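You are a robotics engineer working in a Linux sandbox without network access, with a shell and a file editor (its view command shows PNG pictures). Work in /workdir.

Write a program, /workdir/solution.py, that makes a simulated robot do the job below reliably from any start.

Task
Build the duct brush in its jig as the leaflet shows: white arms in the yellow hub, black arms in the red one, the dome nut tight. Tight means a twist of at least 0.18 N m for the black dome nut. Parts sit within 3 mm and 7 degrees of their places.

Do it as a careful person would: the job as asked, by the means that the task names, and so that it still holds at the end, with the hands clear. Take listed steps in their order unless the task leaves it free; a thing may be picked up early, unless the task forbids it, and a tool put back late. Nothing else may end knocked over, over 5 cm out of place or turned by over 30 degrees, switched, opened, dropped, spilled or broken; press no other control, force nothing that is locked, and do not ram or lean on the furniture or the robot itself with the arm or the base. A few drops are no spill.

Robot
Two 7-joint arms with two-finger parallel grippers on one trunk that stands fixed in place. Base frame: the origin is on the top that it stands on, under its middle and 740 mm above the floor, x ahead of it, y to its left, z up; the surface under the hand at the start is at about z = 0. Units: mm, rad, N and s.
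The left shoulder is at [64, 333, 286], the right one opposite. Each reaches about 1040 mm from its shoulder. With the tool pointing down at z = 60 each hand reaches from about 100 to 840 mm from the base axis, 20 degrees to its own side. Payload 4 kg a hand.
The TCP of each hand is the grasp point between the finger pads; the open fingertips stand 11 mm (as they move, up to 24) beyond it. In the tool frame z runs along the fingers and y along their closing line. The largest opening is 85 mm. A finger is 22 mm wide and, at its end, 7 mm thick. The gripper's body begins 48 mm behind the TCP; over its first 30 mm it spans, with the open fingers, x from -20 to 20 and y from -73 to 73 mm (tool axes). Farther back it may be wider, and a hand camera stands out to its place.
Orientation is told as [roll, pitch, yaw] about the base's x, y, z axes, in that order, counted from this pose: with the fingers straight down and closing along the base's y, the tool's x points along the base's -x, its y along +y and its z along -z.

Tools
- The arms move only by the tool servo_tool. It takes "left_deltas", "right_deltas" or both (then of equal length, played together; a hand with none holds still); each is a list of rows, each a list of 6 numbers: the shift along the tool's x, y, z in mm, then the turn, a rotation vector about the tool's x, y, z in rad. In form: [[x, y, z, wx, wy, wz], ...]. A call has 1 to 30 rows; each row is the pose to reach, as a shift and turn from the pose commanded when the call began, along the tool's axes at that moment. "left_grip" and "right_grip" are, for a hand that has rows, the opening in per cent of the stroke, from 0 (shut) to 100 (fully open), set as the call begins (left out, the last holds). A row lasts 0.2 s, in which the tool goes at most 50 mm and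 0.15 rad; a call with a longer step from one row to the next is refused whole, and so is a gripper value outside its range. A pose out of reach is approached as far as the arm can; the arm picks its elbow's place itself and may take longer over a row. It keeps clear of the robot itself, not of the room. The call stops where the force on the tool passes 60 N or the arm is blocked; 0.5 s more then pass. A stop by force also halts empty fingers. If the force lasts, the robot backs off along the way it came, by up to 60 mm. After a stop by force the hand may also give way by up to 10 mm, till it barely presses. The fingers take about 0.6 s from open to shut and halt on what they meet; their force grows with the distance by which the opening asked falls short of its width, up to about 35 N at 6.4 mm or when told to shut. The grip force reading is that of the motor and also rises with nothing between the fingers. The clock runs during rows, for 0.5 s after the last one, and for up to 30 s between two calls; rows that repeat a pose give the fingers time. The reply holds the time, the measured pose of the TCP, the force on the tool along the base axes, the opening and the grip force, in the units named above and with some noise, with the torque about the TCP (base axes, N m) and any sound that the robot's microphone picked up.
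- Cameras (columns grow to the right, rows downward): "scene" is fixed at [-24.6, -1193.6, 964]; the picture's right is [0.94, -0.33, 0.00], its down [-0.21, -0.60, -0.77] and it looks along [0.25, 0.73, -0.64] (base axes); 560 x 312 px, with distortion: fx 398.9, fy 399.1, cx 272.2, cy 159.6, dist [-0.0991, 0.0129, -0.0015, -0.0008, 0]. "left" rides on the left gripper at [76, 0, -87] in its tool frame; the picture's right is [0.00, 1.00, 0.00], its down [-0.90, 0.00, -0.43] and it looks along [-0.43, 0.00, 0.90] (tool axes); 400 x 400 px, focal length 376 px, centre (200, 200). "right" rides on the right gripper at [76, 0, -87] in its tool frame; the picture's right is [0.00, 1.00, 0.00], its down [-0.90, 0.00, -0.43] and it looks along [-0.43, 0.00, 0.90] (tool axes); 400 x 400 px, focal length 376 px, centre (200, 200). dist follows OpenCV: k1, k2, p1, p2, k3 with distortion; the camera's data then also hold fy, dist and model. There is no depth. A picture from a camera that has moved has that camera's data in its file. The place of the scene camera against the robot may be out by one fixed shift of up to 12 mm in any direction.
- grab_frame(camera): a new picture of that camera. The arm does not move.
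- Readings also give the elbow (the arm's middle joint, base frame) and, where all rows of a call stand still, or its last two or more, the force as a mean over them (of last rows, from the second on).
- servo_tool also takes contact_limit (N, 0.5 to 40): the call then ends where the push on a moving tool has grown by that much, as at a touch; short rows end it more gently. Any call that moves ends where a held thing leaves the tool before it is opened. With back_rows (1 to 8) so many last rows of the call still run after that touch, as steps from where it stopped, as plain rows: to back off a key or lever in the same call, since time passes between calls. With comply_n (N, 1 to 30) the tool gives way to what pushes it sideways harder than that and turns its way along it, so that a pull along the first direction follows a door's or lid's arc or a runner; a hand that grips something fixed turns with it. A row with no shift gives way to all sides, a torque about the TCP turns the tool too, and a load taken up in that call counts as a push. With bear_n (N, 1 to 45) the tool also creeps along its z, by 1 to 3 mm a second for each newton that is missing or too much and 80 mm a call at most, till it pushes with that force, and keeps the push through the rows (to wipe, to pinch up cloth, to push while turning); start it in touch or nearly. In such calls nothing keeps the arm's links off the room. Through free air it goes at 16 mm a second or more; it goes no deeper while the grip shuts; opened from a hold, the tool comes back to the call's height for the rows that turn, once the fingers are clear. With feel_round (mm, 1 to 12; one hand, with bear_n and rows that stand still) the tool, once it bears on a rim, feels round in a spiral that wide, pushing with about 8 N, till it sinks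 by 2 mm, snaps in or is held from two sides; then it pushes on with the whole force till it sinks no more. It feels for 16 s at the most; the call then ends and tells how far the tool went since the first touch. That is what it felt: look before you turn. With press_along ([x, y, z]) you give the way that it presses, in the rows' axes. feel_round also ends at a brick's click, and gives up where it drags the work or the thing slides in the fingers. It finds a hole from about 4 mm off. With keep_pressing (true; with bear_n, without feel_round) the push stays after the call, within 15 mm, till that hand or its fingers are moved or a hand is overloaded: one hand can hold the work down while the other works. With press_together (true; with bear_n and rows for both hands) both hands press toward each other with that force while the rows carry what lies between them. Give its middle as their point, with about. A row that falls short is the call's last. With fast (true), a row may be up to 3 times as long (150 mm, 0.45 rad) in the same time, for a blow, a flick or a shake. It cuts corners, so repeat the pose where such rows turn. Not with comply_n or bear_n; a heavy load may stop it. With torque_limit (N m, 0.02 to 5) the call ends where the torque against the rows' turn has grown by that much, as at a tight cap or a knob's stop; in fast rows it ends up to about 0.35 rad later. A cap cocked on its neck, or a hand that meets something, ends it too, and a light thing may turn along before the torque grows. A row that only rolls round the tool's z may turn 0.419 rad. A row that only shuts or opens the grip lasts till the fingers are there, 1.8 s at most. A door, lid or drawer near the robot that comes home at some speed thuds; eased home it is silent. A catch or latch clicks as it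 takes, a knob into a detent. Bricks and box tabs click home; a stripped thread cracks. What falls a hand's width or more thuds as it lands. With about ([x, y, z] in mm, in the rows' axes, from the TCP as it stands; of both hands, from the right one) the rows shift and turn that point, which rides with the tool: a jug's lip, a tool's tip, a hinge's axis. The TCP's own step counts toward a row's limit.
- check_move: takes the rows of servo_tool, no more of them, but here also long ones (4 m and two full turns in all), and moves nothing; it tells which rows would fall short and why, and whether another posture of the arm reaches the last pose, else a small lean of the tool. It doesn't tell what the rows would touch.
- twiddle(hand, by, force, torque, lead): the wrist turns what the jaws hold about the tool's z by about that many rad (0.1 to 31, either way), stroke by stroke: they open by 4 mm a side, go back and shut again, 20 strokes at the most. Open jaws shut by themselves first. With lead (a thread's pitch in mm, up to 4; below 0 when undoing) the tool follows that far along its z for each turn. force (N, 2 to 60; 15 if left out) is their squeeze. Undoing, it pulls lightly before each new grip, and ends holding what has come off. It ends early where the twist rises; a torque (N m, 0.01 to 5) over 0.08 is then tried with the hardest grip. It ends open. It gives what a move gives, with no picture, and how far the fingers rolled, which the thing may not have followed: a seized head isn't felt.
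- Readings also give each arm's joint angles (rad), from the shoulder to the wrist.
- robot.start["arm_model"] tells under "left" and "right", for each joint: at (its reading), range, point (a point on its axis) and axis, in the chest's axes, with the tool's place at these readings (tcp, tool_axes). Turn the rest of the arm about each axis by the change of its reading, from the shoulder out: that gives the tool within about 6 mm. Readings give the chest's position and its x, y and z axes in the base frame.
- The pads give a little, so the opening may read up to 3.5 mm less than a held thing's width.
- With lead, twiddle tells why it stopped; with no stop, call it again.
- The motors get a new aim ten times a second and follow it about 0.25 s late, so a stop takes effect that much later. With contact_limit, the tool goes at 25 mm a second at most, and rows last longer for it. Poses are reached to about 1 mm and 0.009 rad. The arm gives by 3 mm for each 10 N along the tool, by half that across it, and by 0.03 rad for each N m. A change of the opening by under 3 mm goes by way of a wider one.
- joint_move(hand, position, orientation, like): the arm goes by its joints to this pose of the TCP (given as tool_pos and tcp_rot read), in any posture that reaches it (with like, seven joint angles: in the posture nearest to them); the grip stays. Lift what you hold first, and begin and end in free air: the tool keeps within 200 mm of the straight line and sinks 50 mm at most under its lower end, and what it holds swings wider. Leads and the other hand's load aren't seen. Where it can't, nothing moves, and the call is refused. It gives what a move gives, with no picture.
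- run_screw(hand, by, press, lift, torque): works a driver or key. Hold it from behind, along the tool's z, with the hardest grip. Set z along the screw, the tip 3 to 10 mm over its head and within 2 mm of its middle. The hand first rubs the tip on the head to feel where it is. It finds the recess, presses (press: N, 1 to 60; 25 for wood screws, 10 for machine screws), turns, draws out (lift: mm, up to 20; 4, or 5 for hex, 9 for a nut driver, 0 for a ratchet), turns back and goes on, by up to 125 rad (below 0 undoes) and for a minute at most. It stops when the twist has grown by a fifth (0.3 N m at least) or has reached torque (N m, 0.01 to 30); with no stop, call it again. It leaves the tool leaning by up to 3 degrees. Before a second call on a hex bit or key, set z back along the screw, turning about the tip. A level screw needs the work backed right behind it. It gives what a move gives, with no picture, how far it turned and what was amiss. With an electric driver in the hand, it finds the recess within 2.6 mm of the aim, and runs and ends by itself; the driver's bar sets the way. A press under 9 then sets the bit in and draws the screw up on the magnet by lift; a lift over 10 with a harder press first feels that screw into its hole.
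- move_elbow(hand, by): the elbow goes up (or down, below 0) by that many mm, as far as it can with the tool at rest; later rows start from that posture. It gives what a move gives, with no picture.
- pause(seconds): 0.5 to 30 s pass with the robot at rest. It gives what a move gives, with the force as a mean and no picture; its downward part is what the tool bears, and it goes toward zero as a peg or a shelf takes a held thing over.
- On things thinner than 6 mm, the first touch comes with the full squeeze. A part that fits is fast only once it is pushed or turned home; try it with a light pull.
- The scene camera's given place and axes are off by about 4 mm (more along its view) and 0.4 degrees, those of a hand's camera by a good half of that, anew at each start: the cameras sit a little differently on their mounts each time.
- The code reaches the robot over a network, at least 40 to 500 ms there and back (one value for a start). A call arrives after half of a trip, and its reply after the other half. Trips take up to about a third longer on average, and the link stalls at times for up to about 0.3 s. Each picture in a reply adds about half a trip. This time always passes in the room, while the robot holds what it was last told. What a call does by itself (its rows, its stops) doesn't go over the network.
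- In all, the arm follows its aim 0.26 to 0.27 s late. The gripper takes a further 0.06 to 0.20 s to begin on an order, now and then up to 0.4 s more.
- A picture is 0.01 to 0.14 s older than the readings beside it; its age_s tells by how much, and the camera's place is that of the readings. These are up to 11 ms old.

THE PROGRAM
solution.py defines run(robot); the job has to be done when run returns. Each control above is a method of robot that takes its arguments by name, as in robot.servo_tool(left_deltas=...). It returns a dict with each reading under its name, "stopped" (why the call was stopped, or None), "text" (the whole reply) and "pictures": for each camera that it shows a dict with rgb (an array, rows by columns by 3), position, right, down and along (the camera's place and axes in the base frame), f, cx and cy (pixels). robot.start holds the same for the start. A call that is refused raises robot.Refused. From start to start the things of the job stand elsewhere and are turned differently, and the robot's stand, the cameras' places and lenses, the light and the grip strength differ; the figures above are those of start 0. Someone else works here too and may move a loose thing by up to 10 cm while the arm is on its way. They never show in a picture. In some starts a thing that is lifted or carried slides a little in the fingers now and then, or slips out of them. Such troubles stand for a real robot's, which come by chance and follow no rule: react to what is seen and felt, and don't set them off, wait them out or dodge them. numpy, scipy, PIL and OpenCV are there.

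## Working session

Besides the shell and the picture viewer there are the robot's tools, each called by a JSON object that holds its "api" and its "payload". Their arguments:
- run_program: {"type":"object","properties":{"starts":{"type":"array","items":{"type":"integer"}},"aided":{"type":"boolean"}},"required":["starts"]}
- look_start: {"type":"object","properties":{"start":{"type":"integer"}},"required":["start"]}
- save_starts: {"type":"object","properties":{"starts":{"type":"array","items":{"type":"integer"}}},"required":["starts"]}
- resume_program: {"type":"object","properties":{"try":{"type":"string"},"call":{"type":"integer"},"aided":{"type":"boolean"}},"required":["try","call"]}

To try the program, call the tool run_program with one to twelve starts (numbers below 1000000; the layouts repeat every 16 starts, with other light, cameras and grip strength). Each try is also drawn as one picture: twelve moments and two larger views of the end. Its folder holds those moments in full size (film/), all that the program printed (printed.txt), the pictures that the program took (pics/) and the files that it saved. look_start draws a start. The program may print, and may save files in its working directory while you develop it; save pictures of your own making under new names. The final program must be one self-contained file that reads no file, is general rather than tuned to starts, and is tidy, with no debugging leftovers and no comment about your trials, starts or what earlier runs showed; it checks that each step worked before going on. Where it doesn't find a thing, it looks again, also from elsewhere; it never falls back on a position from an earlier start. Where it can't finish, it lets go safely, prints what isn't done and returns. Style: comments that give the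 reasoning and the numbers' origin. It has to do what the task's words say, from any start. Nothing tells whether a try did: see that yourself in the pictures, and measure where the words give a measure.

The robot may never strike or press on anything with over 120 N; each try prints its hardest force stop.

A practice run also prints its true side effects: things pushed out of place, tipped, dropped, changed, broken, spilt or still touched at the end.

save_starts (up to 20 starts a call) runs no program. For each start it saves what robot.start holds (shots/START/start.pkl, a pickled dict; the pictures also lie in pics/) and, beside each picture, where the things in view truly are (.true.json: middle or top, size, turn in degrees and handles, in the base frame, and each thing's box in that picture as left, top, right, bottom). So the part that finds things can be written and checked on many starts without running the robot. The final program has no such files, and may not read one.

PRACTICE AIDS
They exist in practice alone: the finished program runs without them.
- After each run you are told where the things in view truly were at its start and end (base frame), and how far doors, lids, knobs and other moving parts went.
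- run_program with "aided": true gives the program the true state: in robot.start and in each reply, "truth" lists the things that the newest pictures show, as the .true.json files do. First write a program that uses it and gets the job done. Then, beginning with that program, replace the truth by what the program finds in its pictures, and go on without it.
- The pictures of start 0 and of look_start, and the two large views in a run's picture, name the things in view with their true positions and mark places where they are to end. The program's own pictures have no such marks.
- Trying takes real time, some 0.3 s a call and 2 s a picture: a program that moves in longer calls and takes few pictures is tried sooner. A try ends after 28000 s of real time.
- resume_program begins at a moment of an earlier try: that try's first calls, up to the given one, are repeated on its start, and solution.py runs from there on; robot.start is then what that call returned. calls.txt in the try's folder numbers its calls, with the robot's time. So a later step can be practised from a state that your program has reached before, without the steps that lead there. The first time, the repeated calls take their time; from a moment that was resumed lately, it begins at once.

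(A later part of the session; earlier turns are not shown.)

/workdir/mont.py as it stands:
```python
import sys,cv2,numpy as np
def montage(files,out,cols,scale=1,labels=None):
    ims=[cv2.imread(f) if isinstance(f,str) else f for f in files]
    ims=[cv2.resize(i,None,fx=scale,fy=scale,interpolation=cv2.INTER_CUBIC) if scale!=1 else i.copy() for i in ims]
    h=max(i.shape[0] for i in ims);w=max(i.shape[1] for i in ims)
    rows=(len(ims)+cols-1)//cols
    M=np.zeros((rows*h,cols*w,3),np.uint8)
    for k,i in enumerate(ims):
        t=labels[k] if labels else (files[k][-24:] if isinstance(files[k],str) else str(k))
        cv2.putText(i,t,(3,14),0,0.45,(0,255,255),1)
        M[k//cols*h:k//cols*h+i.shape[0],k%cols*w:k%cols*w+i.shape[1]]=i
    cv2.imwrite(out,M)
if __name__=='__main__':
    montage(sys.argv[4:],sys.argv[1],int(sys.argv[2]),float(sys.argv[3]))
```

View /workdir/v/scenes0.png

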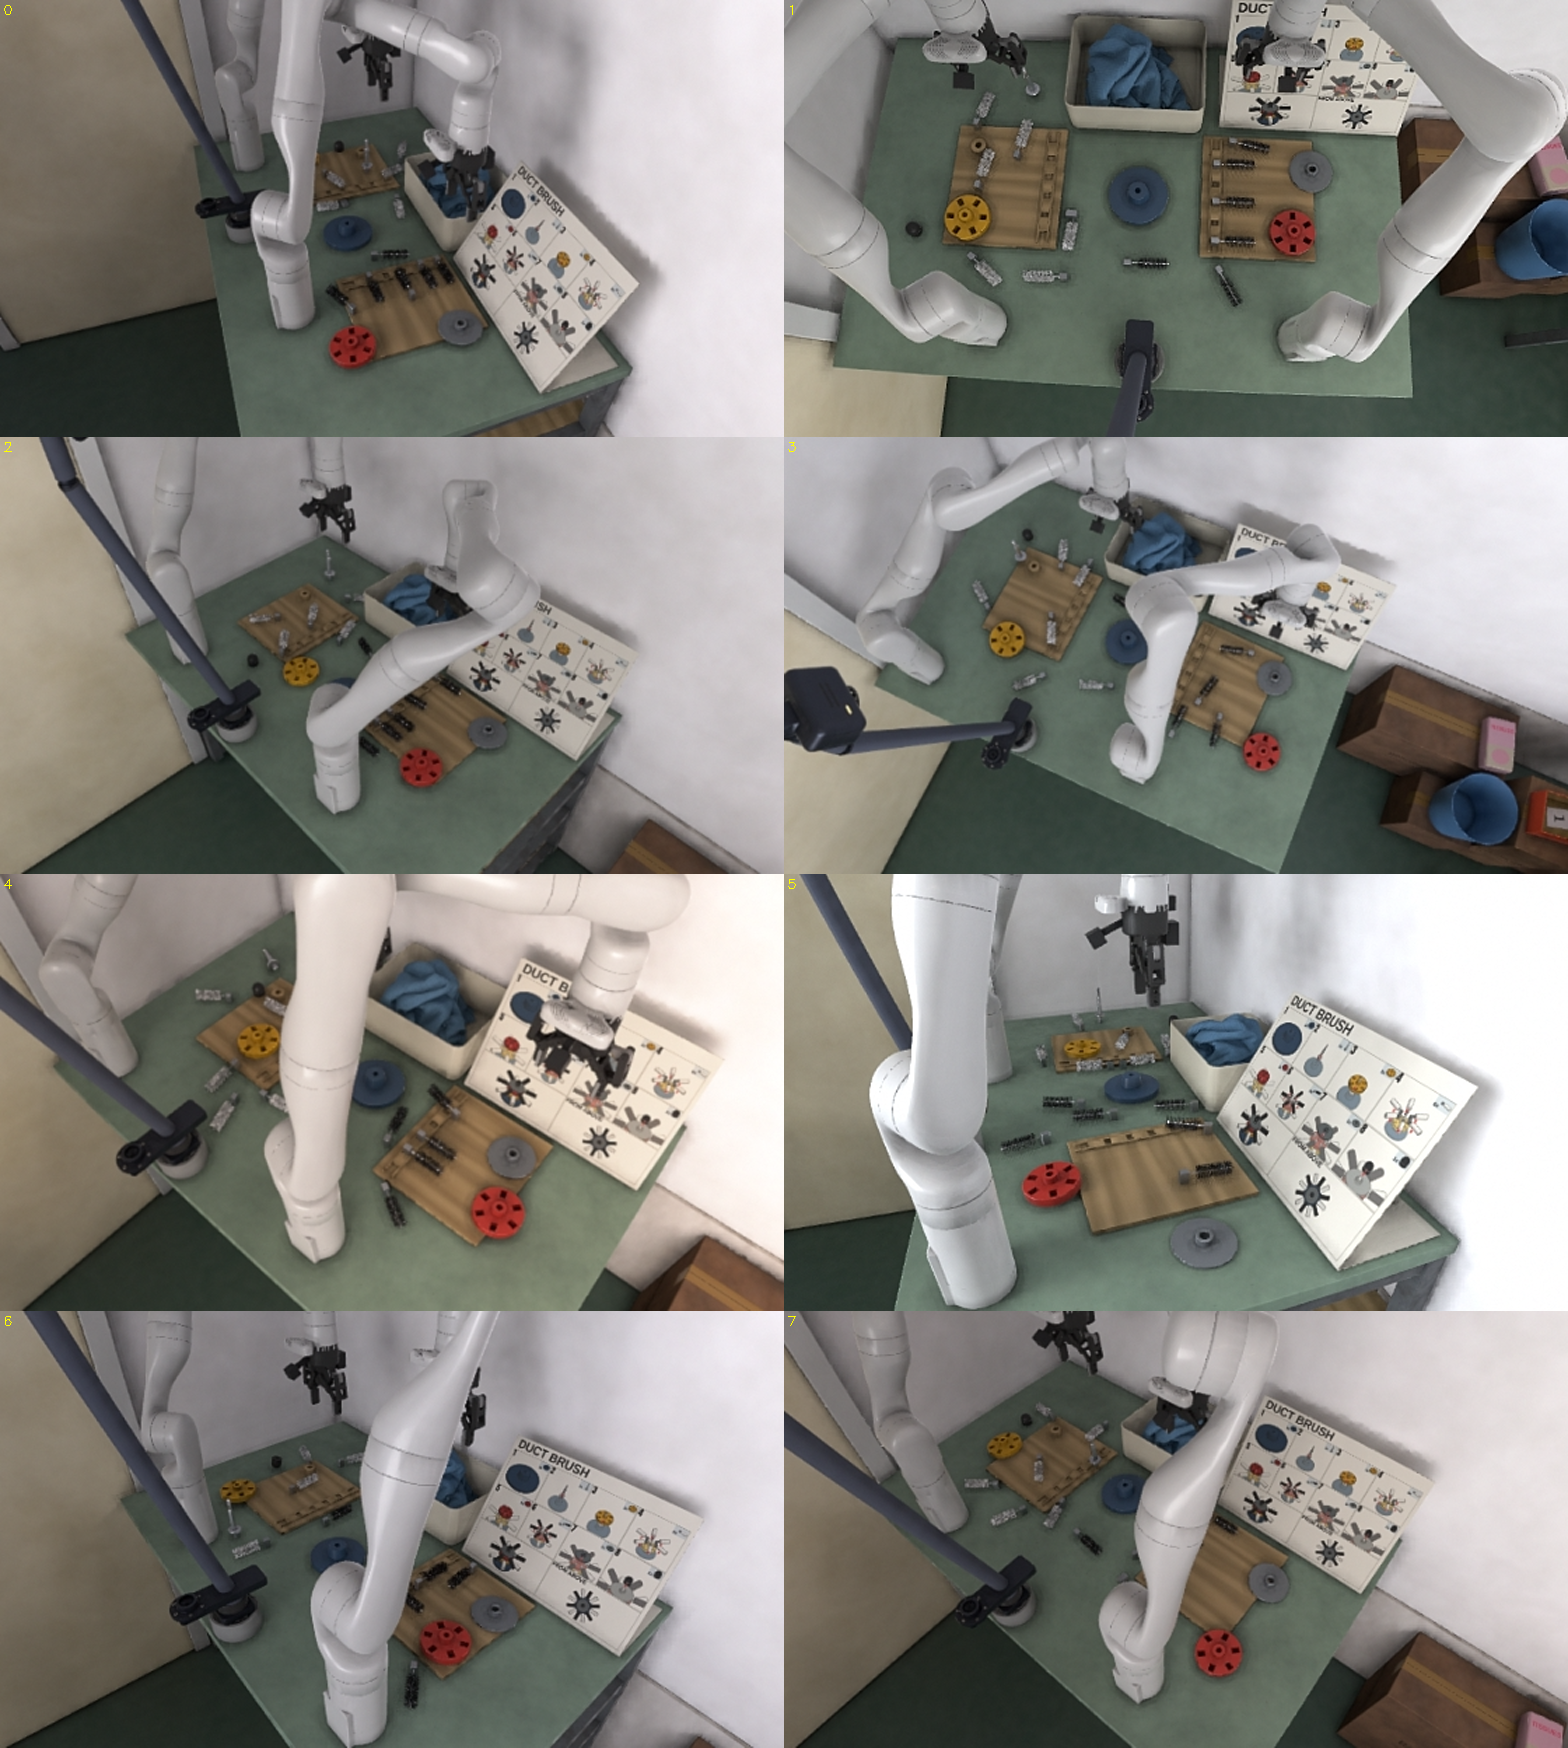

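View /workdir/v/hands0.png

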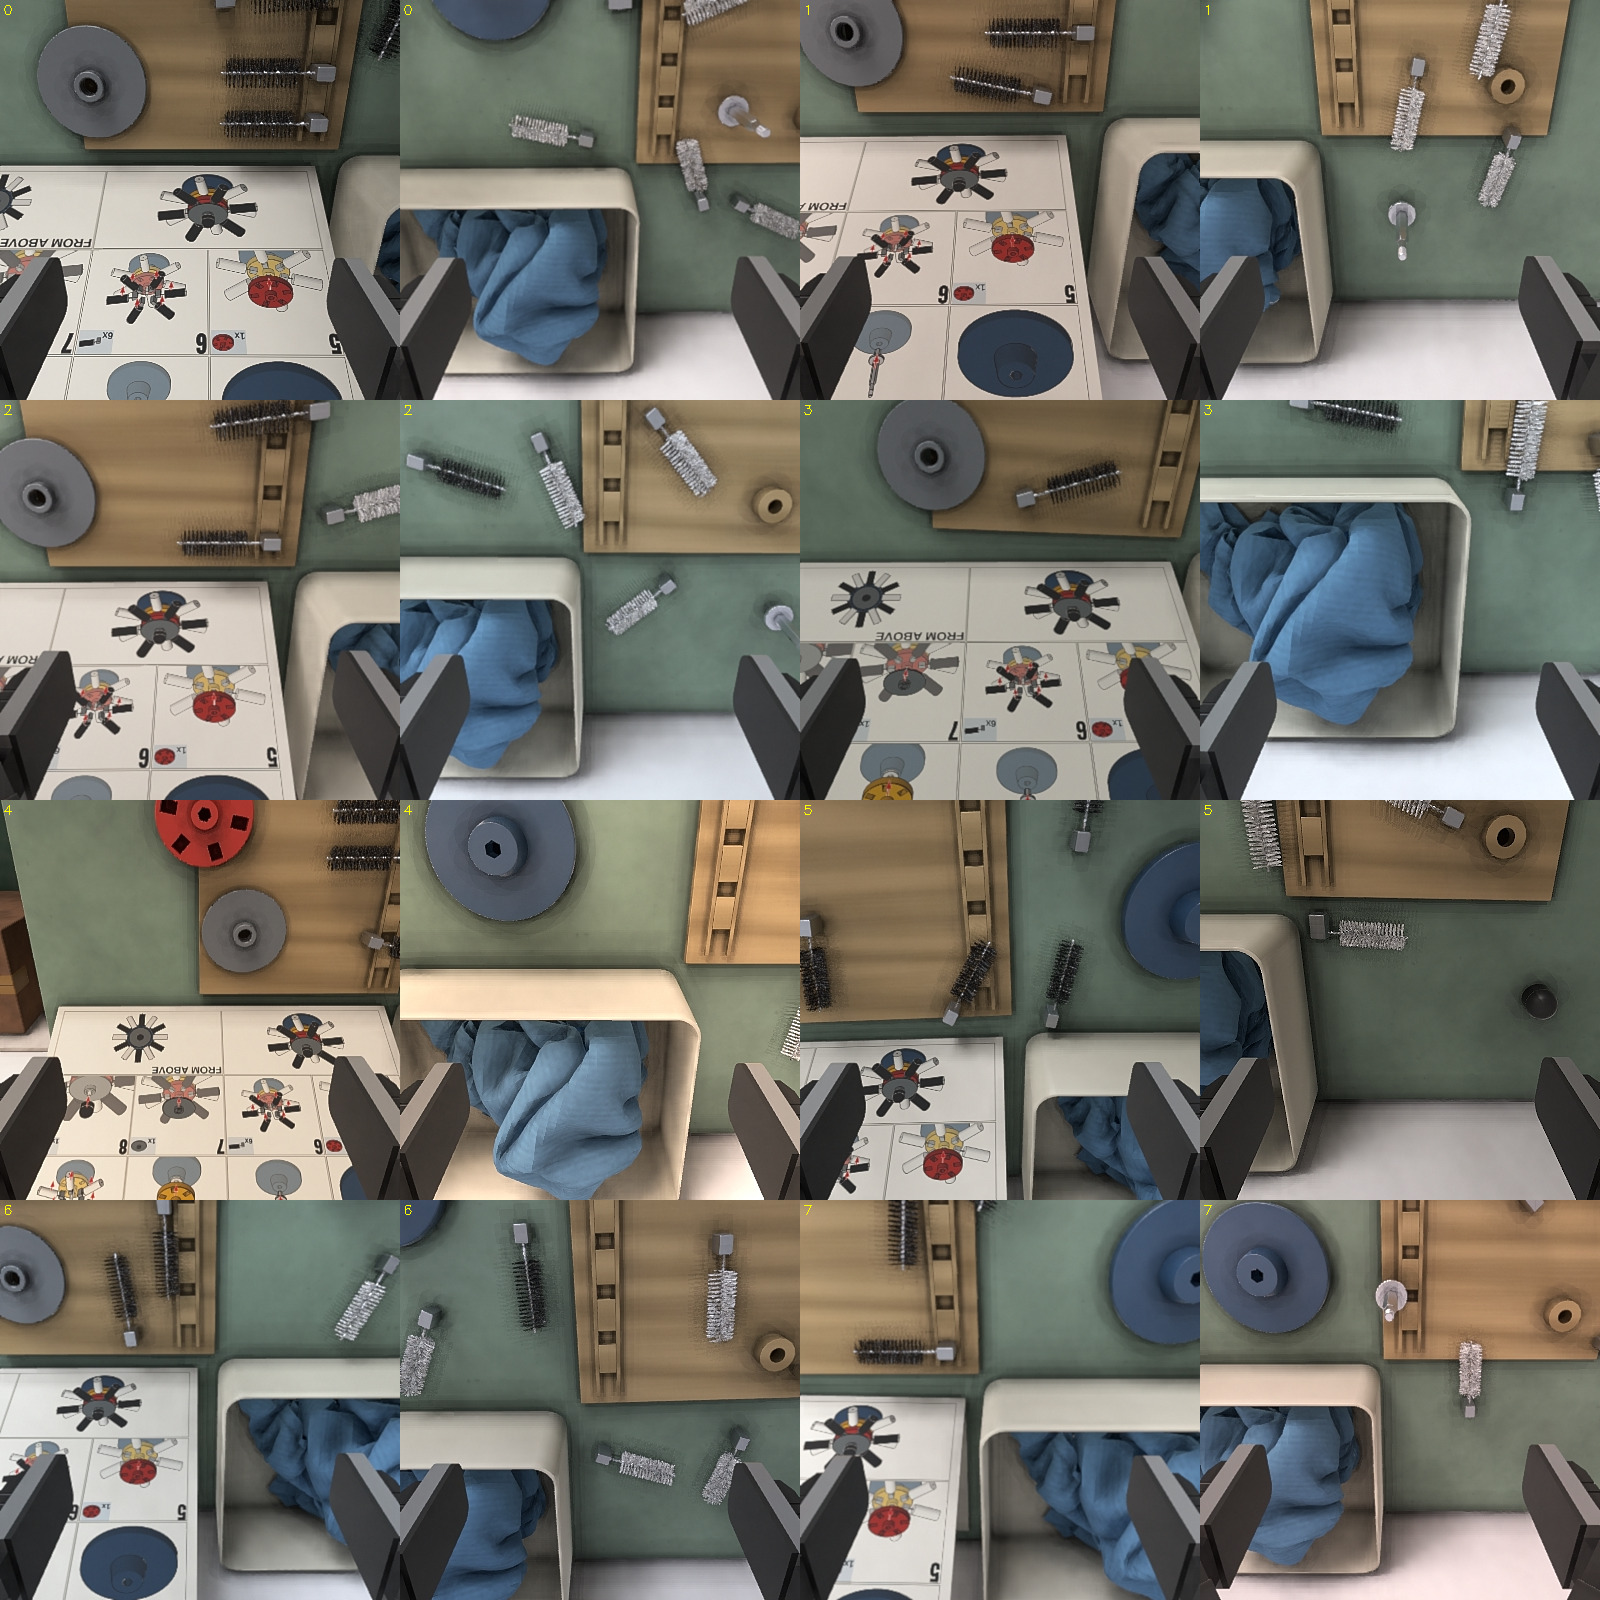

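```bash
cd /workdir; cat > lib0.py <<'E'
import numpy as np, cv2, json, pickle
from scipy.spatial.transform import Rotation as Rot
R0=np.diag([-1.,1.,-1.])
def rz(a): return Rot.from_rotvec([0,0,a]).as_matrix()
def ry(a): return Rot.from_rotvec([0,a,0]).as_matrix()
def rx(a): return Rot.from_rotvec([a,0,0]).as_matrix()
def down(yaw=0,pitch=0,roll=0): return rz(yaw)@ry(pitch)@rx(roll)@R0
CAM=np.array([76.,0,-87]); ALONG=np.array([-0.432,0,0.902])
class Bot:
    def __init__(s,robot): s.r=robot; s.last=robot.start
    def pose(s,h):
        return np.array(s.last[h+'_tool_pos'],float), Rot.from_euler('xyz',s.last[h+'_tcp_rot']).as_matrix()@R0
    def call(s,name,**k):
        s.last=getattr(s.r,name)(**k); return s.last
    def rows(s,h,p,R,step=45,ang=0.14):
        p0,Rc=s.pose(h)
        if R is None:R=Rc
        d=Rc.T@(np.array(p,float)-p0); w=Rot.from_matrix(Rc.T@R).as_rotvec()
        n=int(max(1,np.ceil(np.linalg.norm(d)/step),np.ceil(np.linalg.norm(w)/ang)))
        return [list(map(float,np.r_[d,w]*(i+1)/n)) for i in range(n)]
    def move(s,h,p,R=None,grip=None,step=45,**k):
        while True:
            rows=s.rows(h,p,R,step)
            kk=dict(k); kk[h+'_deltas']=rows[:30]
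            if grip is not None: kk[h+'_grip']=float(grip)
            r=s.call('servo_tool',**kk)
            if r['stopped']: print('STOP',r['stopped'])
            if len(rows)<=30 or r['stopped']: return r
    def look(s,h,target,dist,R):
        p=np.array(target,float)-R@(CAM+ALONG*dist)
        s.move(h,p,R)
        return s.grab(h)
    def grab(s,h):
        r=s.r.grab_frame(camera=h); return r
E
cat > solution.py <<'E'
import sys; sys.path.insert(0,'/workdir')
from lib0 import *
def run(robot):
    b=Bot(robot)
    r=b.move('right',[416,-402,300])
    print(r.keys()); print(r['text']); print(r['pictures'].keys())
    g=b.grab('right'); print(g.keys()); print(g['text'])
    for t in ([560,-400,50],[620,-400,130],[560,-550,50],[620,-550,130],[680,-400,200],[680,-550,200]):
        b.look('right',t,270,down(0,-0.3))
        print(b.pose('right')[0])
    b.move('right',[416,-402,300],down())
    print(json.dumps(b.grab('right').get('truth'))[:1500])
E
```

```text
(no output)
```

{"api": "run_program", "payload": {"starts": [0], "aided": true}}

```text
start 0: the program ran to its end; ended at 14 s after 16 calls; force stops 0; side effects: none; picture: runs/003_start0/film.png
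truly, at the start (base frame, mm): round jig middle [253.0, -107.0, 21.0], turned -106.0 degrees; hexagon arbor middle [388.0, 143.0, 67.0], turned -100.0 degrees; white brush arm middle [278.0, 127.0, 24.0], turned -67.0 degrees; white brush arm middle [416.0, -54.0, 15.0], turned -102.0 degrees; white brush arm middle [242.0, 16.0, 16.0], turned -177.0 degrees; white brush arm middle [526.0, 212.0, 15.0], turned 64.0 degrees; white brush arm middle [467.0, 114.0, 18.0], turned -160.0 degrees; red hub middle [154.0, -474.0, 20.0], turned 46.0 degrees; black brush arm middle [327.0, -232.0, 15.0], turned -18.0 degrees; black brush arm middle [250.0, -335.0, 24.0], turned -90.0 degrees; black brush arm middle [323.0, -342.0, 24.0], turned 94.0 degrees; black brush arm middle [167.0, -342.0, 24.0], turned 114.0 degrees; black brush arm middle [382.0, -335.0, 24.0], turned -90.0 degrees; black brush arm middle [426.0, -335.0, 24.0], turned -90.0 degrees; grey cover disc middle [394.0, -499.0, 18.0], turned -122.0 degrees; black dome nut middle [343.0, 294.0, 26.0], turned -82.0 degrees
truly, at the end (base frame, mm): round jig middle [253.0, -107.0, 21.0], turned -106.0 degrees; hexagon arbor middle [388.0, 143.0, 67.0], turned -100.0 degrees; yellow hub middle [219.0, 266.0, 23.0], turned -138.0 degrees; white brush arm middle [278.0, 127.0, 24.0], turned -67.0 degrees; white brush arm middle [416.0, -54.0, 15.0], turned -102.0 degrees; white brush arm middle [242.0, 16.0, 16.0], turned -177.0 degrees; white brush arm middle [526.0, 212.0, 15.0], turned 64.0 degrees; white brush arm middle [467.0, 114.0, 18.0], turned -160.0 degrees; red hub middle [154.0, -474.0, 20.0], turned 46.0 degrees; black brush arm middle [327.0, -232.0, 15.0], turned -18.0 degrees; black brush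 arm middle [250.0, -335.0, 24.0], turned -90.0 degrees; black brush arm middle [323.0, -342.0, 24.0], turned 94.0 degrees; black brush arm middle [167.0, -342.0, 24.0], turned 114.0 degrees; black brush arm middle [382.0, -335.0, 24.0], turned -90.0 degrees; black brush arm middle [426.0, -335.0, 24.0], turned -90.0 degrees; grey cover disc middle [394.0, -499.0, 18.0], turned -122.0 degrees
 'truth', 'pictures'])
time: 1.3
left_tool_pos: [376.1, 0.8, 350.5]
left_tcp_rot: [0.0, 0.0, 0.0]
left_ft_force: [0.5, -0.4, -1.1]
left_ft_torque: [-0.02, 0.01, -0.02]
left_gripper_width: 85.0
left_grasp_force: 0.1
left_joint angles: [0.902, 0.346, 0.152, 1.297, -0.051, 1.503, 2.386]
left_elbow: [154.3, 223.0, 680.2]
right_tool_pos: [415.9, -401.9, 300.4]
right_tcp_rot: [0.0, 0.0, 0.0]
right_ft_force: [-0.6, -0.3, 0.6]
right_ft_torque: [0.04, 0.02, -0.04]
right_gripper_width: 85.2
right_grasp_force: 0.0
right_joint angles: [0.885, 0.436, 1.56, 1.749, -0.443, 1.405, -2.391]
right_elbow: [186.5, -193.0, 663.6]
right joints allow a turn about the tool's z of: [1.222, -5.934]
chest position: [0.1, -0.0, 286.0]
chest axes: [[1.0, 0.0, 0.0], [0.0, 1.0, 0.0], [0.0, 0.0, 1.0]]
dict_keys([])
dict_keys(['stopped', 'text', 'taken', 'truth', 'pictures'])
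taken
[ 478.1 -399.9  186.6]
[ 534.4 -399.7  267.7]
[ 474.1 -552.8  187.4]
[ 532.8 -548.7  270.7]
[ 594.4 -397.8  334.6]
[ 597.9 -551.2  338.8]
[{"name": "round jig", "centre": [253.0, -107.0, 21.0], "size": [130.0, 130.0, 42.0], "yaw": -106.0, "tilt": 0, "foot_top_z": [0.0, 42.0]}, {"name": "hexagon arbor", "centre": [388.0, 143.0, 67.0], "size": [32.0, 32.0, 115.0], "yaw": -100.0, "tilt": 0, "foot_top_z": [9.0, 124.0]}, {"name": "white brush arm", "centre": [278.0, 127.0, 24.0], "size": [96.0, 24.0, 30.0], "yaw": -67.0, "tilt": 0, "foot_top_z": [9.0, 39.0]}, {"name": "white brush arm", "centre": [416.0, -54.0, 15.0], "size": [96.0, 24.0, 30.0], "yaw": -102.0, "tilt": 0, "foot_top_z": [0.0, 30.0]}, {"name": "white brush arm", "centre": [242.0, 16.0, 16.0], "size": [96.0, 24.0, 30.0], "yaw": -177.0, "tilt": 90, "foot_top_z": [-6.0, 37.0]}, {"name": "white brush arm", "centre": [526.0, 212.0, 15.0], "size": [96.0, 24.0, 30.0], "yaw": 64.0, "tilt": 0, "foot_top_z": [0.0, 30.0]}, {"name": "white brush arm", "centre": [467.0, 114.0, 18.0], "size": [96.0, 24.0, 30.0], "yaw": -160.0, "tilt": 3, "foot_top_z": [0.0, 35.0]}, {"name": "red hub", "centre": [154.0, -474.0, 20.0], "size": [97.0, 97.0, 28.0], "yaw": 46.0, "tilt": 8, "foot_top_z": [-3.0, 44.0]}, {"name": "black brush arm", "centre": [327.0, -232.0, 15.0], "size": [96.0, 24.0, 30.0], "yaw": -18.0, "tilt": 0, "foot_top_z": [0.0, 30.0]}, {"name": "black brush arm", "centre": [250.0, -335.0, 24.0], "size": [96.0, 24.0, 30.0], "yaw": -90.0, "tilt": 0, "foot_top_z": [9.0, 39.0]}, {"name": "black brush arm", "centre": [323.0, -342.0, 24.0], "size": [96.0, 24.0, 30.0], "ya
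```

```bash
cd /workdir; ls runs/003_start0 runs/003_start0/*/; cat runs/003_start0/calls.txt | cut -c1-300; head -5 runs/003_start0/printed.txt; python3 - <<'E'
from mont import *
import glob
f=sorted(glob.glob('runs/003_start0/pics/*right.png'))
montage([cv2.rotate(cv2.imread(i),cv2.ROTATE_180) for i in f[-7:-1]],'v/leaf.png',3,1.6)
E
```

```text
runs/003_start0:
calls.txt
film
film.png
pics
printed.txt
solution.py

runs/003_start0/film/:
00_0s.png
01_0s.png
02_6s.png
03_6s.png
04_6s.png
05_6s.png
06_11s.png
07_11s.png
08_11s.png
09_11s.png
10_14s.png
11_14s.png

runs/003_start0/pics/:
000_left.json
000_left.png
000_right.json
000_right.png
000_scene.json
000_scene.png
002_right.json
002_right.png
004_right.json
004_right.png
006_right.json
006_right.png
009_right.json
009_right.png
011_right.json
011_right.png
013_right.json
013_right.png
016_right.json
016_right.png
018_right.json
018_right.png
1 1.3 s servo_tool
2 1.4 s grab_frame
3 2.8 s servo_tool
4 2.9 s grab_frame
5 4.2 s servo_tool
6 4.3 s grab_frame
7 6.0 s servo_tool
8 6.0 s grab_frame
9 7.3 s servo_tool
10 7.4 s grab_frame
11 8.9 s servo_tool
12 9.0 s grab_frame
13 11.3 s servo_tool
14 11.4 s grab_frame
15 14.1 s servo_tool
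16 14.2 s grab_frame
dict_keys(['stopped', 'text', 'time', 'left_tool_pos', 'left_tcp_rot', 'left_ft_force', 'left_ft_torque', 'left_gripper_width', 'left_grasp_force', 'left_joint angles', 'left_elbow', 'right_tool_pos', 'right_tcp_rot', 'right_ft_force', 'right_ft_torque', 'right_gripper_width', 'right_grasp_force', 'right_joint angles', 'right_elbow', "right joints allow a turn about the tool's z of", 'chest position', 'chest axes', 'truth', 'pictures'])
time: 1.3
left_tool_pos: [376.1, 0.8, 350.5]
left_tcp_rot: [0.0, 0.0, 0.0]
left_ft_force: [0.5, -0.4, -1.1]
```

View /workdir/v/leaf.png

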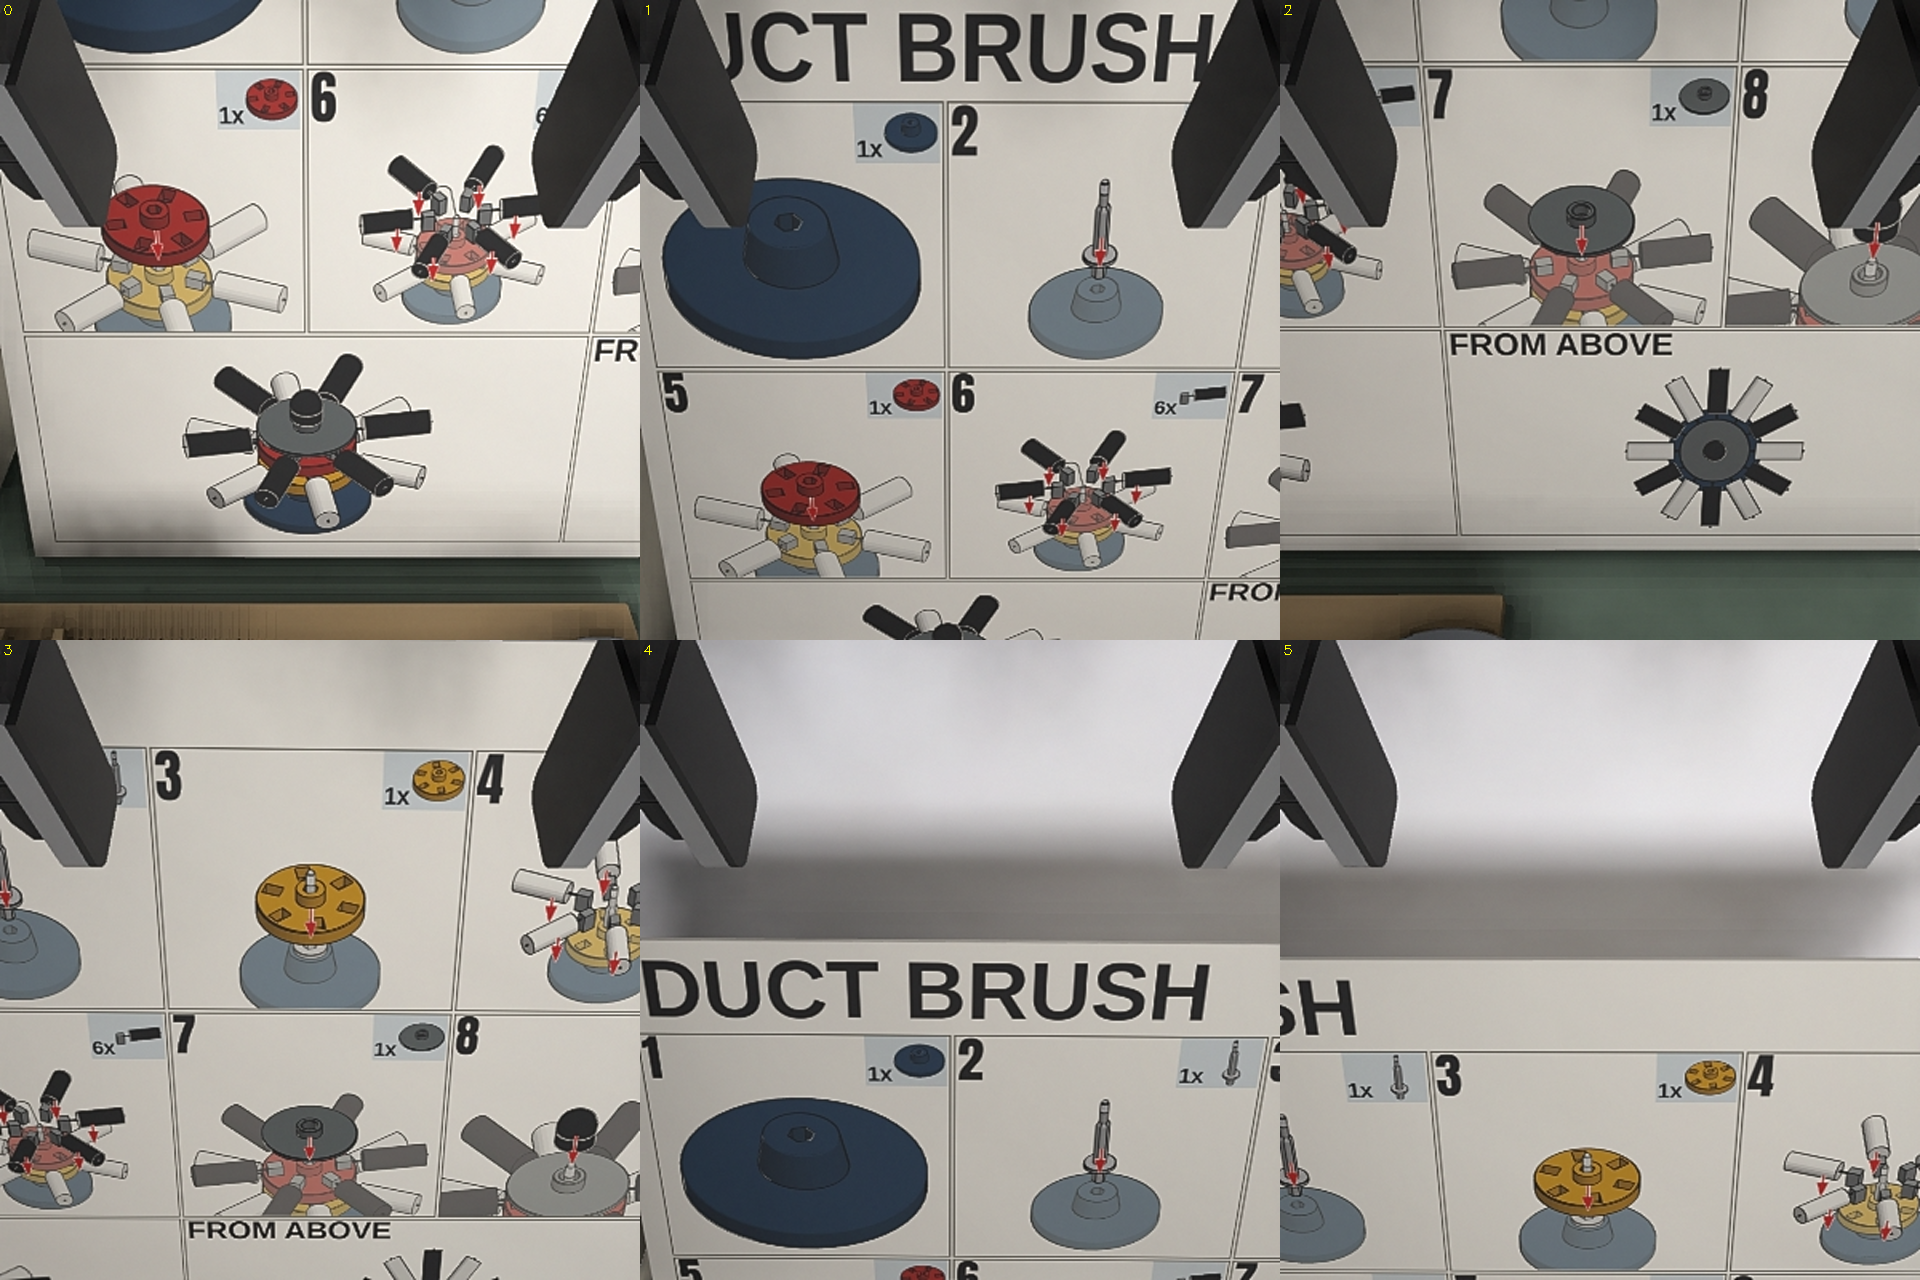

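View /workdir/runs/003_start0/film.png

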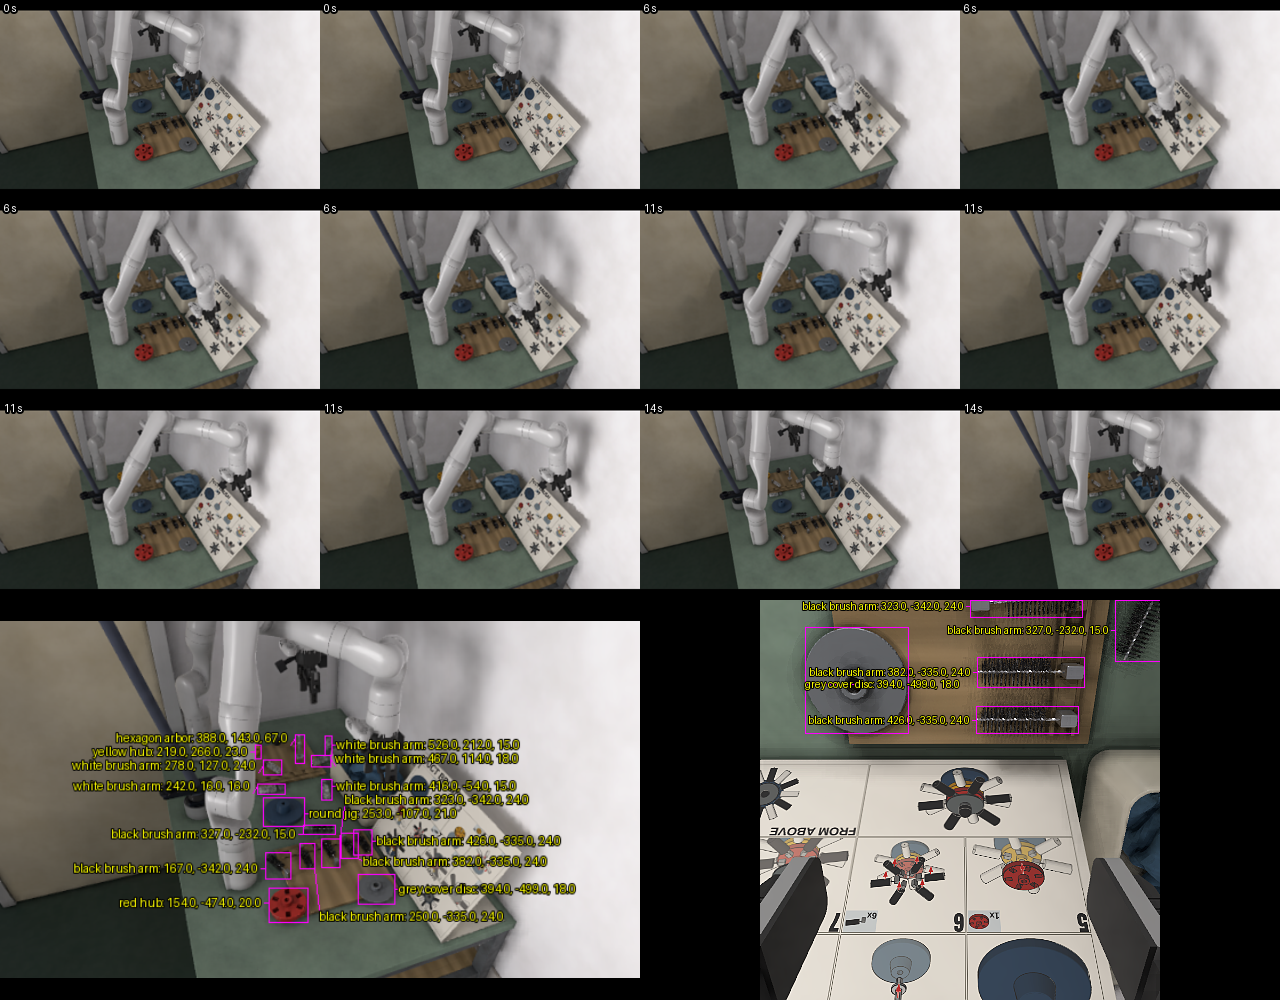

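```bash
cd /workdir; cat > solution.py <<'E'
import sys; sys.path.insert(0,'/workdir')
from lib0 import *
def run(robot):
    b=Bot(robot)
    S=[]
    def shot(h,name,t,d,R):
        p=np.array(t,float)-R@(CAM+ALONG*d)
        cur=b.pose(h)[0]
        b.move(h,[cur[0],cur[1],max(cur[2],200)])
        b.move(h,[p[0],p[1],max(p[2],200)],R)
        b.move(h,p,R)
        r=b.call('pause',seconds=0.5)
        print(name,p.round(1),b.pose(h)[0], r.get(h+" joints allow a turn about the tool's z of"), r[h+'_joint angles'])
        g=b.grab(h); S.append((name,g['pictures'][h],g['truth']))
    V=down(0,0.447)
    shot('right','jig',[253,-107,42],200,V)
    shot('right','jig',[253,-107,42],170,down(0,0))
    shot('right','jig',[253,-107,42],200,down(0,-0.4))
    shot('right','red',[154,-474,30],200,down(-1.2,0.447))
    shot('right','red',[154,-474,30],170,down(-1.2,0))
    shot('right','red',[154,-474,30],190,down(-1.5,-0.4))
    shot('right','disc',[394,-499,20],200,V)
    shot('right','disc',[394,-499,20],170,down(0,0))
    shot('right','disc',[394,-499,20],200,down(0,-0.4))
    shot('right','arm',[426,-315,30],180,V)
    shot('right','arm',[426,-315,30],160,down(0,0))
    shot('right','arm',[327,-232,20],180,down(1.2,-0.4))
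    b.move('right',[400,-400,300],down())
    shot('left','arbor',[388,143,70],230,V)
    shot('left','arbor',[388,143,70],200,down(0,0))
    shot('left','arbor',[388,143,70],200,down(0,-0.6))
    shot('left','arbor',[388,143,30],200,down(0,-0.7))
    shot('left','nut',[343,294,30],170,down(0,0))
    shot('left','nut',[343,294,30],190,down(0,-0.5))
    shot('left','yel',[219,266,30],200,down(-1,0.447))
    shot('left','yel',[219,266,30],170,down(-1,0))
    shot('left','warm',[416,-54,20],170,down(0,0))
    shot('left','warm',[416,-54,20],190,down(0,-0.5))
    shot('left','warm',[242,16,20],170,down(-1.5,0))
    shot('left','warm',[242,16,20],190,down(-1.5,-0.5))
    pickle.dump(S,open('close.pkl','wb'))
E
```

```text
(no output)
```

{"api": "run_program", "payload": {"starts": [0], "aided": true}}

```text
start 0: the program ran to its end; ended at 138 s after 121 calls; force stops 0; side effects: pressed on wally- with the arm or base; picture: runs/004_start0/film.png
truly, at the start (base frame, mm): round jig middle [253.0, -107.0, 21.0], turned -106.0 degrees; hexagon arbor middle [388.0, 143.0, 67.0], turned -100.0 degrees; white brush arm middle [278.0, 127.0, 24.0], turned -67.0 degrees; white brush arm middle [416.0, -54.0, 15.0], turned -102.0 degrees; white brush arm middle [242.0, 16.0, 16.0], turned -177.0 degrees; white brush arm middle [526.0, 212.0, 15.0], turned 64.0 degrees; white brush arm middle [467.0, 114.0, 18.0], turned -160.0 degrees; red hub middle [154.0, -474.0, 20.0], turned 46.0 degrees; black brush arm middle [327.0, -232.0, 15.0], turned -18.0 degrees; black brush arm middle [250.0, -335.0, 24.0], turned -90.0 degrees; black brush arm middle [323.0, -342.0, 24.0], turned 94.0 degrees; black brush arm middle [167.0, -342.0, 24.0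], turned 114.0 degrees; black brush arm middle [382.0, -335.0, 24.0], turned -90.0 degrees; black brush arm middle [426.0, -335.0, 24.0], turned -90.0 degrees; grey cover disc middle [394.0, -499.0, 18.0], turned -122.0 degrees; black dome nut middle [343.0, 294.0, 26.0], turned -82.0 degrees
truly, at the end (base frame, mm): round jig middle [253.0, -107.0, 21.0], turned -106.0 degrees; hexagon arbor middle [388.0, 143.0, 67.0], turned -100.0 degrees; yellow hub middle [219.0, 266.0, 23.0], turned -138.0 degrees; white brush arm middle [278.0, 127.0, 24.0], turned -67.0 degrees; white brush arm middle [416.0, -54.0, 15.0], turned -102.0 degrees; white brush arm middle [242.0, 16.0, 16.0], turned -177.0 degrees; white brush arm middle [526.0, 212.0, 15.0], turned 64.0 degrees; white brush arm middle [467.0, 114.0, 18.0], turned -160.0 degrees; red hub middle [154.0, -474.0, 20.0], turned 46.0 degrees; black brush arm middle [327.0, -232.0, 15.0], turned -18.0 degrees; black brush arm middle [250.0, -335.0, 24.0], turned -90.0 degrees; black brush arm middle [323.0, -342.0, 24.0], turned 94.0 degrees; black brush arm middle [167.0, -342.0, 24.0], turned 114.0 degrees; black brush arm middle [382.0, -335.0, 24.0], turned -90.0 degrees; black brush arm middle [426.0, -335.0, 24.0], turned -90.0 degrees; grey cover disc middle [394.0, -499.0, 18.0], turned -122.0 degrees
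499.  102.] [ 348.3 -497.1  103.1] None [-0.316, 0.351, 0.592, 2.501, -1.461, 0.492, -0.913]
arm [ 457.  -315.    98.7] [ 457.6 -315.   100.4] None [0.415, 0.859, 0.693, 1.531, -0.429, 1.391, -2.756]
arm [ 432.9 -315.    87.3] [ 433.8 -313.2   88.3] None [0.539, 0.557, 0.691, 2.075, -0.553, 0.696, -2.632]
arm [ 315.8 -260.9   88.7] [ 313.6 -262.6  103.2] None [-0.686, 0.36, -0.592, 2.527, -0.707, 0.288, -1.127]
arbor [419.  143.  188.7] [418.5 142.6 189.5] None [0.456, 0.642, 0.155, 1.443, -0.223, 1.496, 2.897]
arbor [377.6 143.  163.4] [379.6 143.6 163.9] None [0.67, 0.328, 0.19, 1.981, -0.087, 0.84, 2.709]
arbor [326.7 143.  141.2] [326.  145.2 141.3] None [0.161, 0.702, -1.391, 2.534, 1.484, 1.295, 0.524]
arbor [319.9 143.   94.7] [322.4 140.1 166.9] None [0.272, 0.756, -1.494, 2.531, 1.407, 1.524, 0.419]
STOP stopped in row 4 (left hand): the arm was blocked (forearm on something outside); the commanded pose is now the measured one
STOP stopped in row 2 (left hand): the arm was blocked (forearm on something outside); the commanded pose is now the measured one
nut [345.6 294.   96.3] [332.1 214.8 216. ] None [-0.436, 0.984, -2.086, 2.292, 1.089, 1.67, 1.274]
STOP stopped in row 2 (left hand): the arm was blocked (forearm on something outside); the commanded pose is now the measured one
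STOP stopped in row 2 (left hand): the arm was blocked; the commanded pose is now the measured one
nut [297.2 294.  101.1] [323.8 222.3 197.7] None [-0.442, 0.979, -2.077, 2.386, 1.121, 1.62, 1.187]
STOP stopped in row 3 (left hand): the arm was blocked (forearm on something outside); the commanded pose is now the measured one
yel [235.7 239.9 118.7] [238.2 237.7 118.9] None [-0.152, 1.304, -1.735, 2.199, 0.883, 1.752, 2.033]
STOP stopped in row 4 (left hand): the arm was blocked (forearm on something outside); the commanded pose is now the measured one
STOP stopped in row 2 (left hand): the arm was blocked (forearm on something outside); the commanded pose is now the measured one
yel [220.4 263.8  96.3] [226.9 250.  189.3] None [-0.424, 1.028, -2.053, 2.311, 0.754, 1.62, 2.159]
warm [418.6 -54.   86.3] [415.7 -52.7  86. ] None [0.225, 1.155, -1.29, 1.508, 1.124, 1.34, 1.52]
warm [370.2 -54.   91.1] [369.7 -54.9  88.7] None [0.508, 0.965, -1.089, 1.922, 1.504, 1.285, 0.833]
warm [242.2  13.4  86.3] [241.2  13.7  85.2] None [0.232, 1.185, -1.55, 2.059, 1.232, 1.374, 2.384]
warm [238.8  61.7  91.1] [237.9  59.1 117.9] None [-0.302, 0.88, -1.503, 2.532, 1.644, 0.609, 2.222]
```

```bash
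cd /workdir; ls runs/004_start0; head -12 runs/004_start0/printed.txt; python3 - <<'E'
from mont import *
import pickle
S=pickle.load(open('runs/004_start0/close.pkl','rb'))
ims=[s[1]['rgb'][:,:,::-1] for s in S]
montage(ims[:12],'v/c1.png',4,1.2,[f'{i} {s[0]}' for i,s in enumerate(S)][:12])
montage(ims[12:],'v/c2.png',4,1.2,[f'{i} {s[0]}' for i,s in enumerate(S)][12:])
for t in S[-1][2]:print(t)
E
```

```text
calls.txt
close.pkl
film
film.png
pics
printed.txt
solution.py
jig [ 284.  -107.   130.7] [ 286.1 -115.3  179.9] None [1.311, 0.709, 1.227, 1.874, -0.665, 1.548, -2.957]
jig [ 255.6 -107.   108.3] [ 255.4 -104.3  107. ] None [1.826, 0.951, 1.662, 2.295, -1.031, 1.241, -2.73]
jig [ 207. -107.  124.] [ 206.8 -108.7  123.8] None [2.398, 1.22, 2.033, 2.519, -1.075, 1.145, -2.936]
red [ 165.2 -502.9  118.7] [ 195.5 -207.1  198.6] None [2.34, 0.867, 2.524, 2.522, -0.593, 1.222, -2.951]
red [ 154.9 -476.4   96.3] [ 196.  -208.5  200.4] None [2.34, 0.864, 2.541, 2.522, -0.588, 1.225, -2.95]
red [ 151.3 -435.6  105.4] [ 196.  -208.5  200.4] None [2.34, 0.864, 2.541, 2.522, -0.588, 1.225, -2.95]
disc [ 425.  -499.   108.7] [ 425.7 -502.2  107.9] None [0.176, 0.925, 0.935, 1.543, -0.438, 1.379, -2.309]
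disc [ 396.6 -499.    86.3] [ 395.9 -498.2   87.6] None [0.145, 0.621, 0.876, 2.07, -0.691, 0.775, -1.976]
disc [ 348. -499.  102.] [ 348.3 -497.1  103.1] None [-0.316, 0.351, 0.592, 2.501, -1.461, 0.492, -0.913]
arm [ 457.  -315.    98.7] [ 457.6 -315.   100.4] None [0.415, 0.859, 0.693, 1.531, -0.429, 1.391, -2.756]
arm [ 432.9 -315.    87.3] [ 433.8 -313.2   88.3] None [0.539, 0.557, 0.691, 2.075, -0.553, 0.696, -2.632]
arm [ 315.8 -260.9   88.7] [ 313.6 -262.6  103.2] None [-0.686, 0.36, -0.592, 2.527, -0.707, 0.288, -1.127]
{'name': 'round jig', 'centre': [253.0, -107.0, 21.0], 'size': [130.0, 130.0, 42.0], 'yaw': -106.0, 'tilt': 0, 'foot_top_z': [0.0, 42.0]}
{'name': 'hexagon arbor', 'centre': [388.0, 143.0, 67.0], 'size': [32.0, 32.0, 115.0], 'yaw': -100.0, 'tilt': 0, 'foot_top_z': [9.0, 124.0]}
{'name': 'white brush arm', 'centre': [278.0, 127.0, 24.0], 'size': [96.0, 24.0, 30.0], 'yaw': -67.0, 'tilt': 0, 'foot_top_z': [9.0, 39.0]}
{'name': 'white brush arm', 'centre': [416.0, -54.0, 15.0], 'size': [96.0, 24.0, 30.0], 'yaw': -102.0, 'tilt': 0, 'foot_top_z': [0.0, 30.0]}
{'name': 'white brush arm', 'centre': [242.0, 16.0, 16.0], 'size': [96.0, 24.0, 30.0], 'yaw': -177.0, 'tilt': 90, 'foot_top_z': [-6.0, 37.0]}
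{'name': 'white brush arm', 'centre': [526.0, 212.0, 15.0], 'size': [96.0, 24.0, 30.0], 'yaw': 64.0, 'tilt': 0, 'foot_top_z': [0.0, 30.0]}
{'name': 'white brush arm', 'centre': [467.0, 114.0, 18.0], 'size': [96.0, 24.0, 30.0], 'yaw': -160.0, 'tilt': 3, 'foot_top_z': [0.0, 35.0]}
{'name': 'red hub', 'centre': [154.0, -474.0, 20.0], 'size': [97.0, 97.0, 28.0], 'yaw': 46.0, 'tilt': 8, 'foot_top_z': [-3.0, 44.0]}
{'name': 'black brush arm', 'centre': [327.0, -232.0, 15.0], 'size': [96.0, 24.0, 30.0], 'yaw': -18.0, 'tilt': 0, 'foot_top_z': [0.0, 30.0]}
{'name': 'black brush arm', 'centre': [250.0, -335.0, 24.0], 'size': [96.0, 24.0, 30.0], 'yaw': -90.0, 'tilt': 0, 'foot_top_z': [9.0, 39.0]}
{'name': 'black brush arm', 'centre': [323.0, -342.0, 24.0], 'size': [96.0, 24.0, 30.0], 'yaw': 94.0, 'tilt': 0, 'foot_top_z': [9.0, 39.0]}
{'name': 'black brush arm', 'centre': [167.0, -342.0, 24.0], 'size': [96.0, 24.0, 30.0], 'yaw': 114.0, 'tilt': 0, 'foot_top_z': [9.0, 39.0]}
{'name': 'black brush arm', 'centre': [382.0, -335.0, 24.0], 'size': [96.0, 24.0, 30.0], 'yaw': -90.0, 'tilt': 0, 'foot_top_z': [9.0, 39.0]}
{'name': 'black brush arm', 'centre': [426.0, -335.0, 24.0], 'size': [96.0, 24.0, 30.0], 'yaw': -90.0, 'tilt': 0, 'foot_top_z': [9.0, 39.0]}
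{'name': 'grey cover disc', 'centre': [394.0, -499.0, 18.0], 'size': [98.0, 98.0, 17.0], 'yaw': -122.0, 'tilt': 0, 'foot_top_z': [9.0, 26.0]}
{'name': 'black dome nut', 'centre': [343.0, 294.0, 26.0], 'size': [32.0, 32.0, 34.0], 'yaw': -82.0, 'tilt': 0, 'foot_top_z': [9.0, 43.0]}
```

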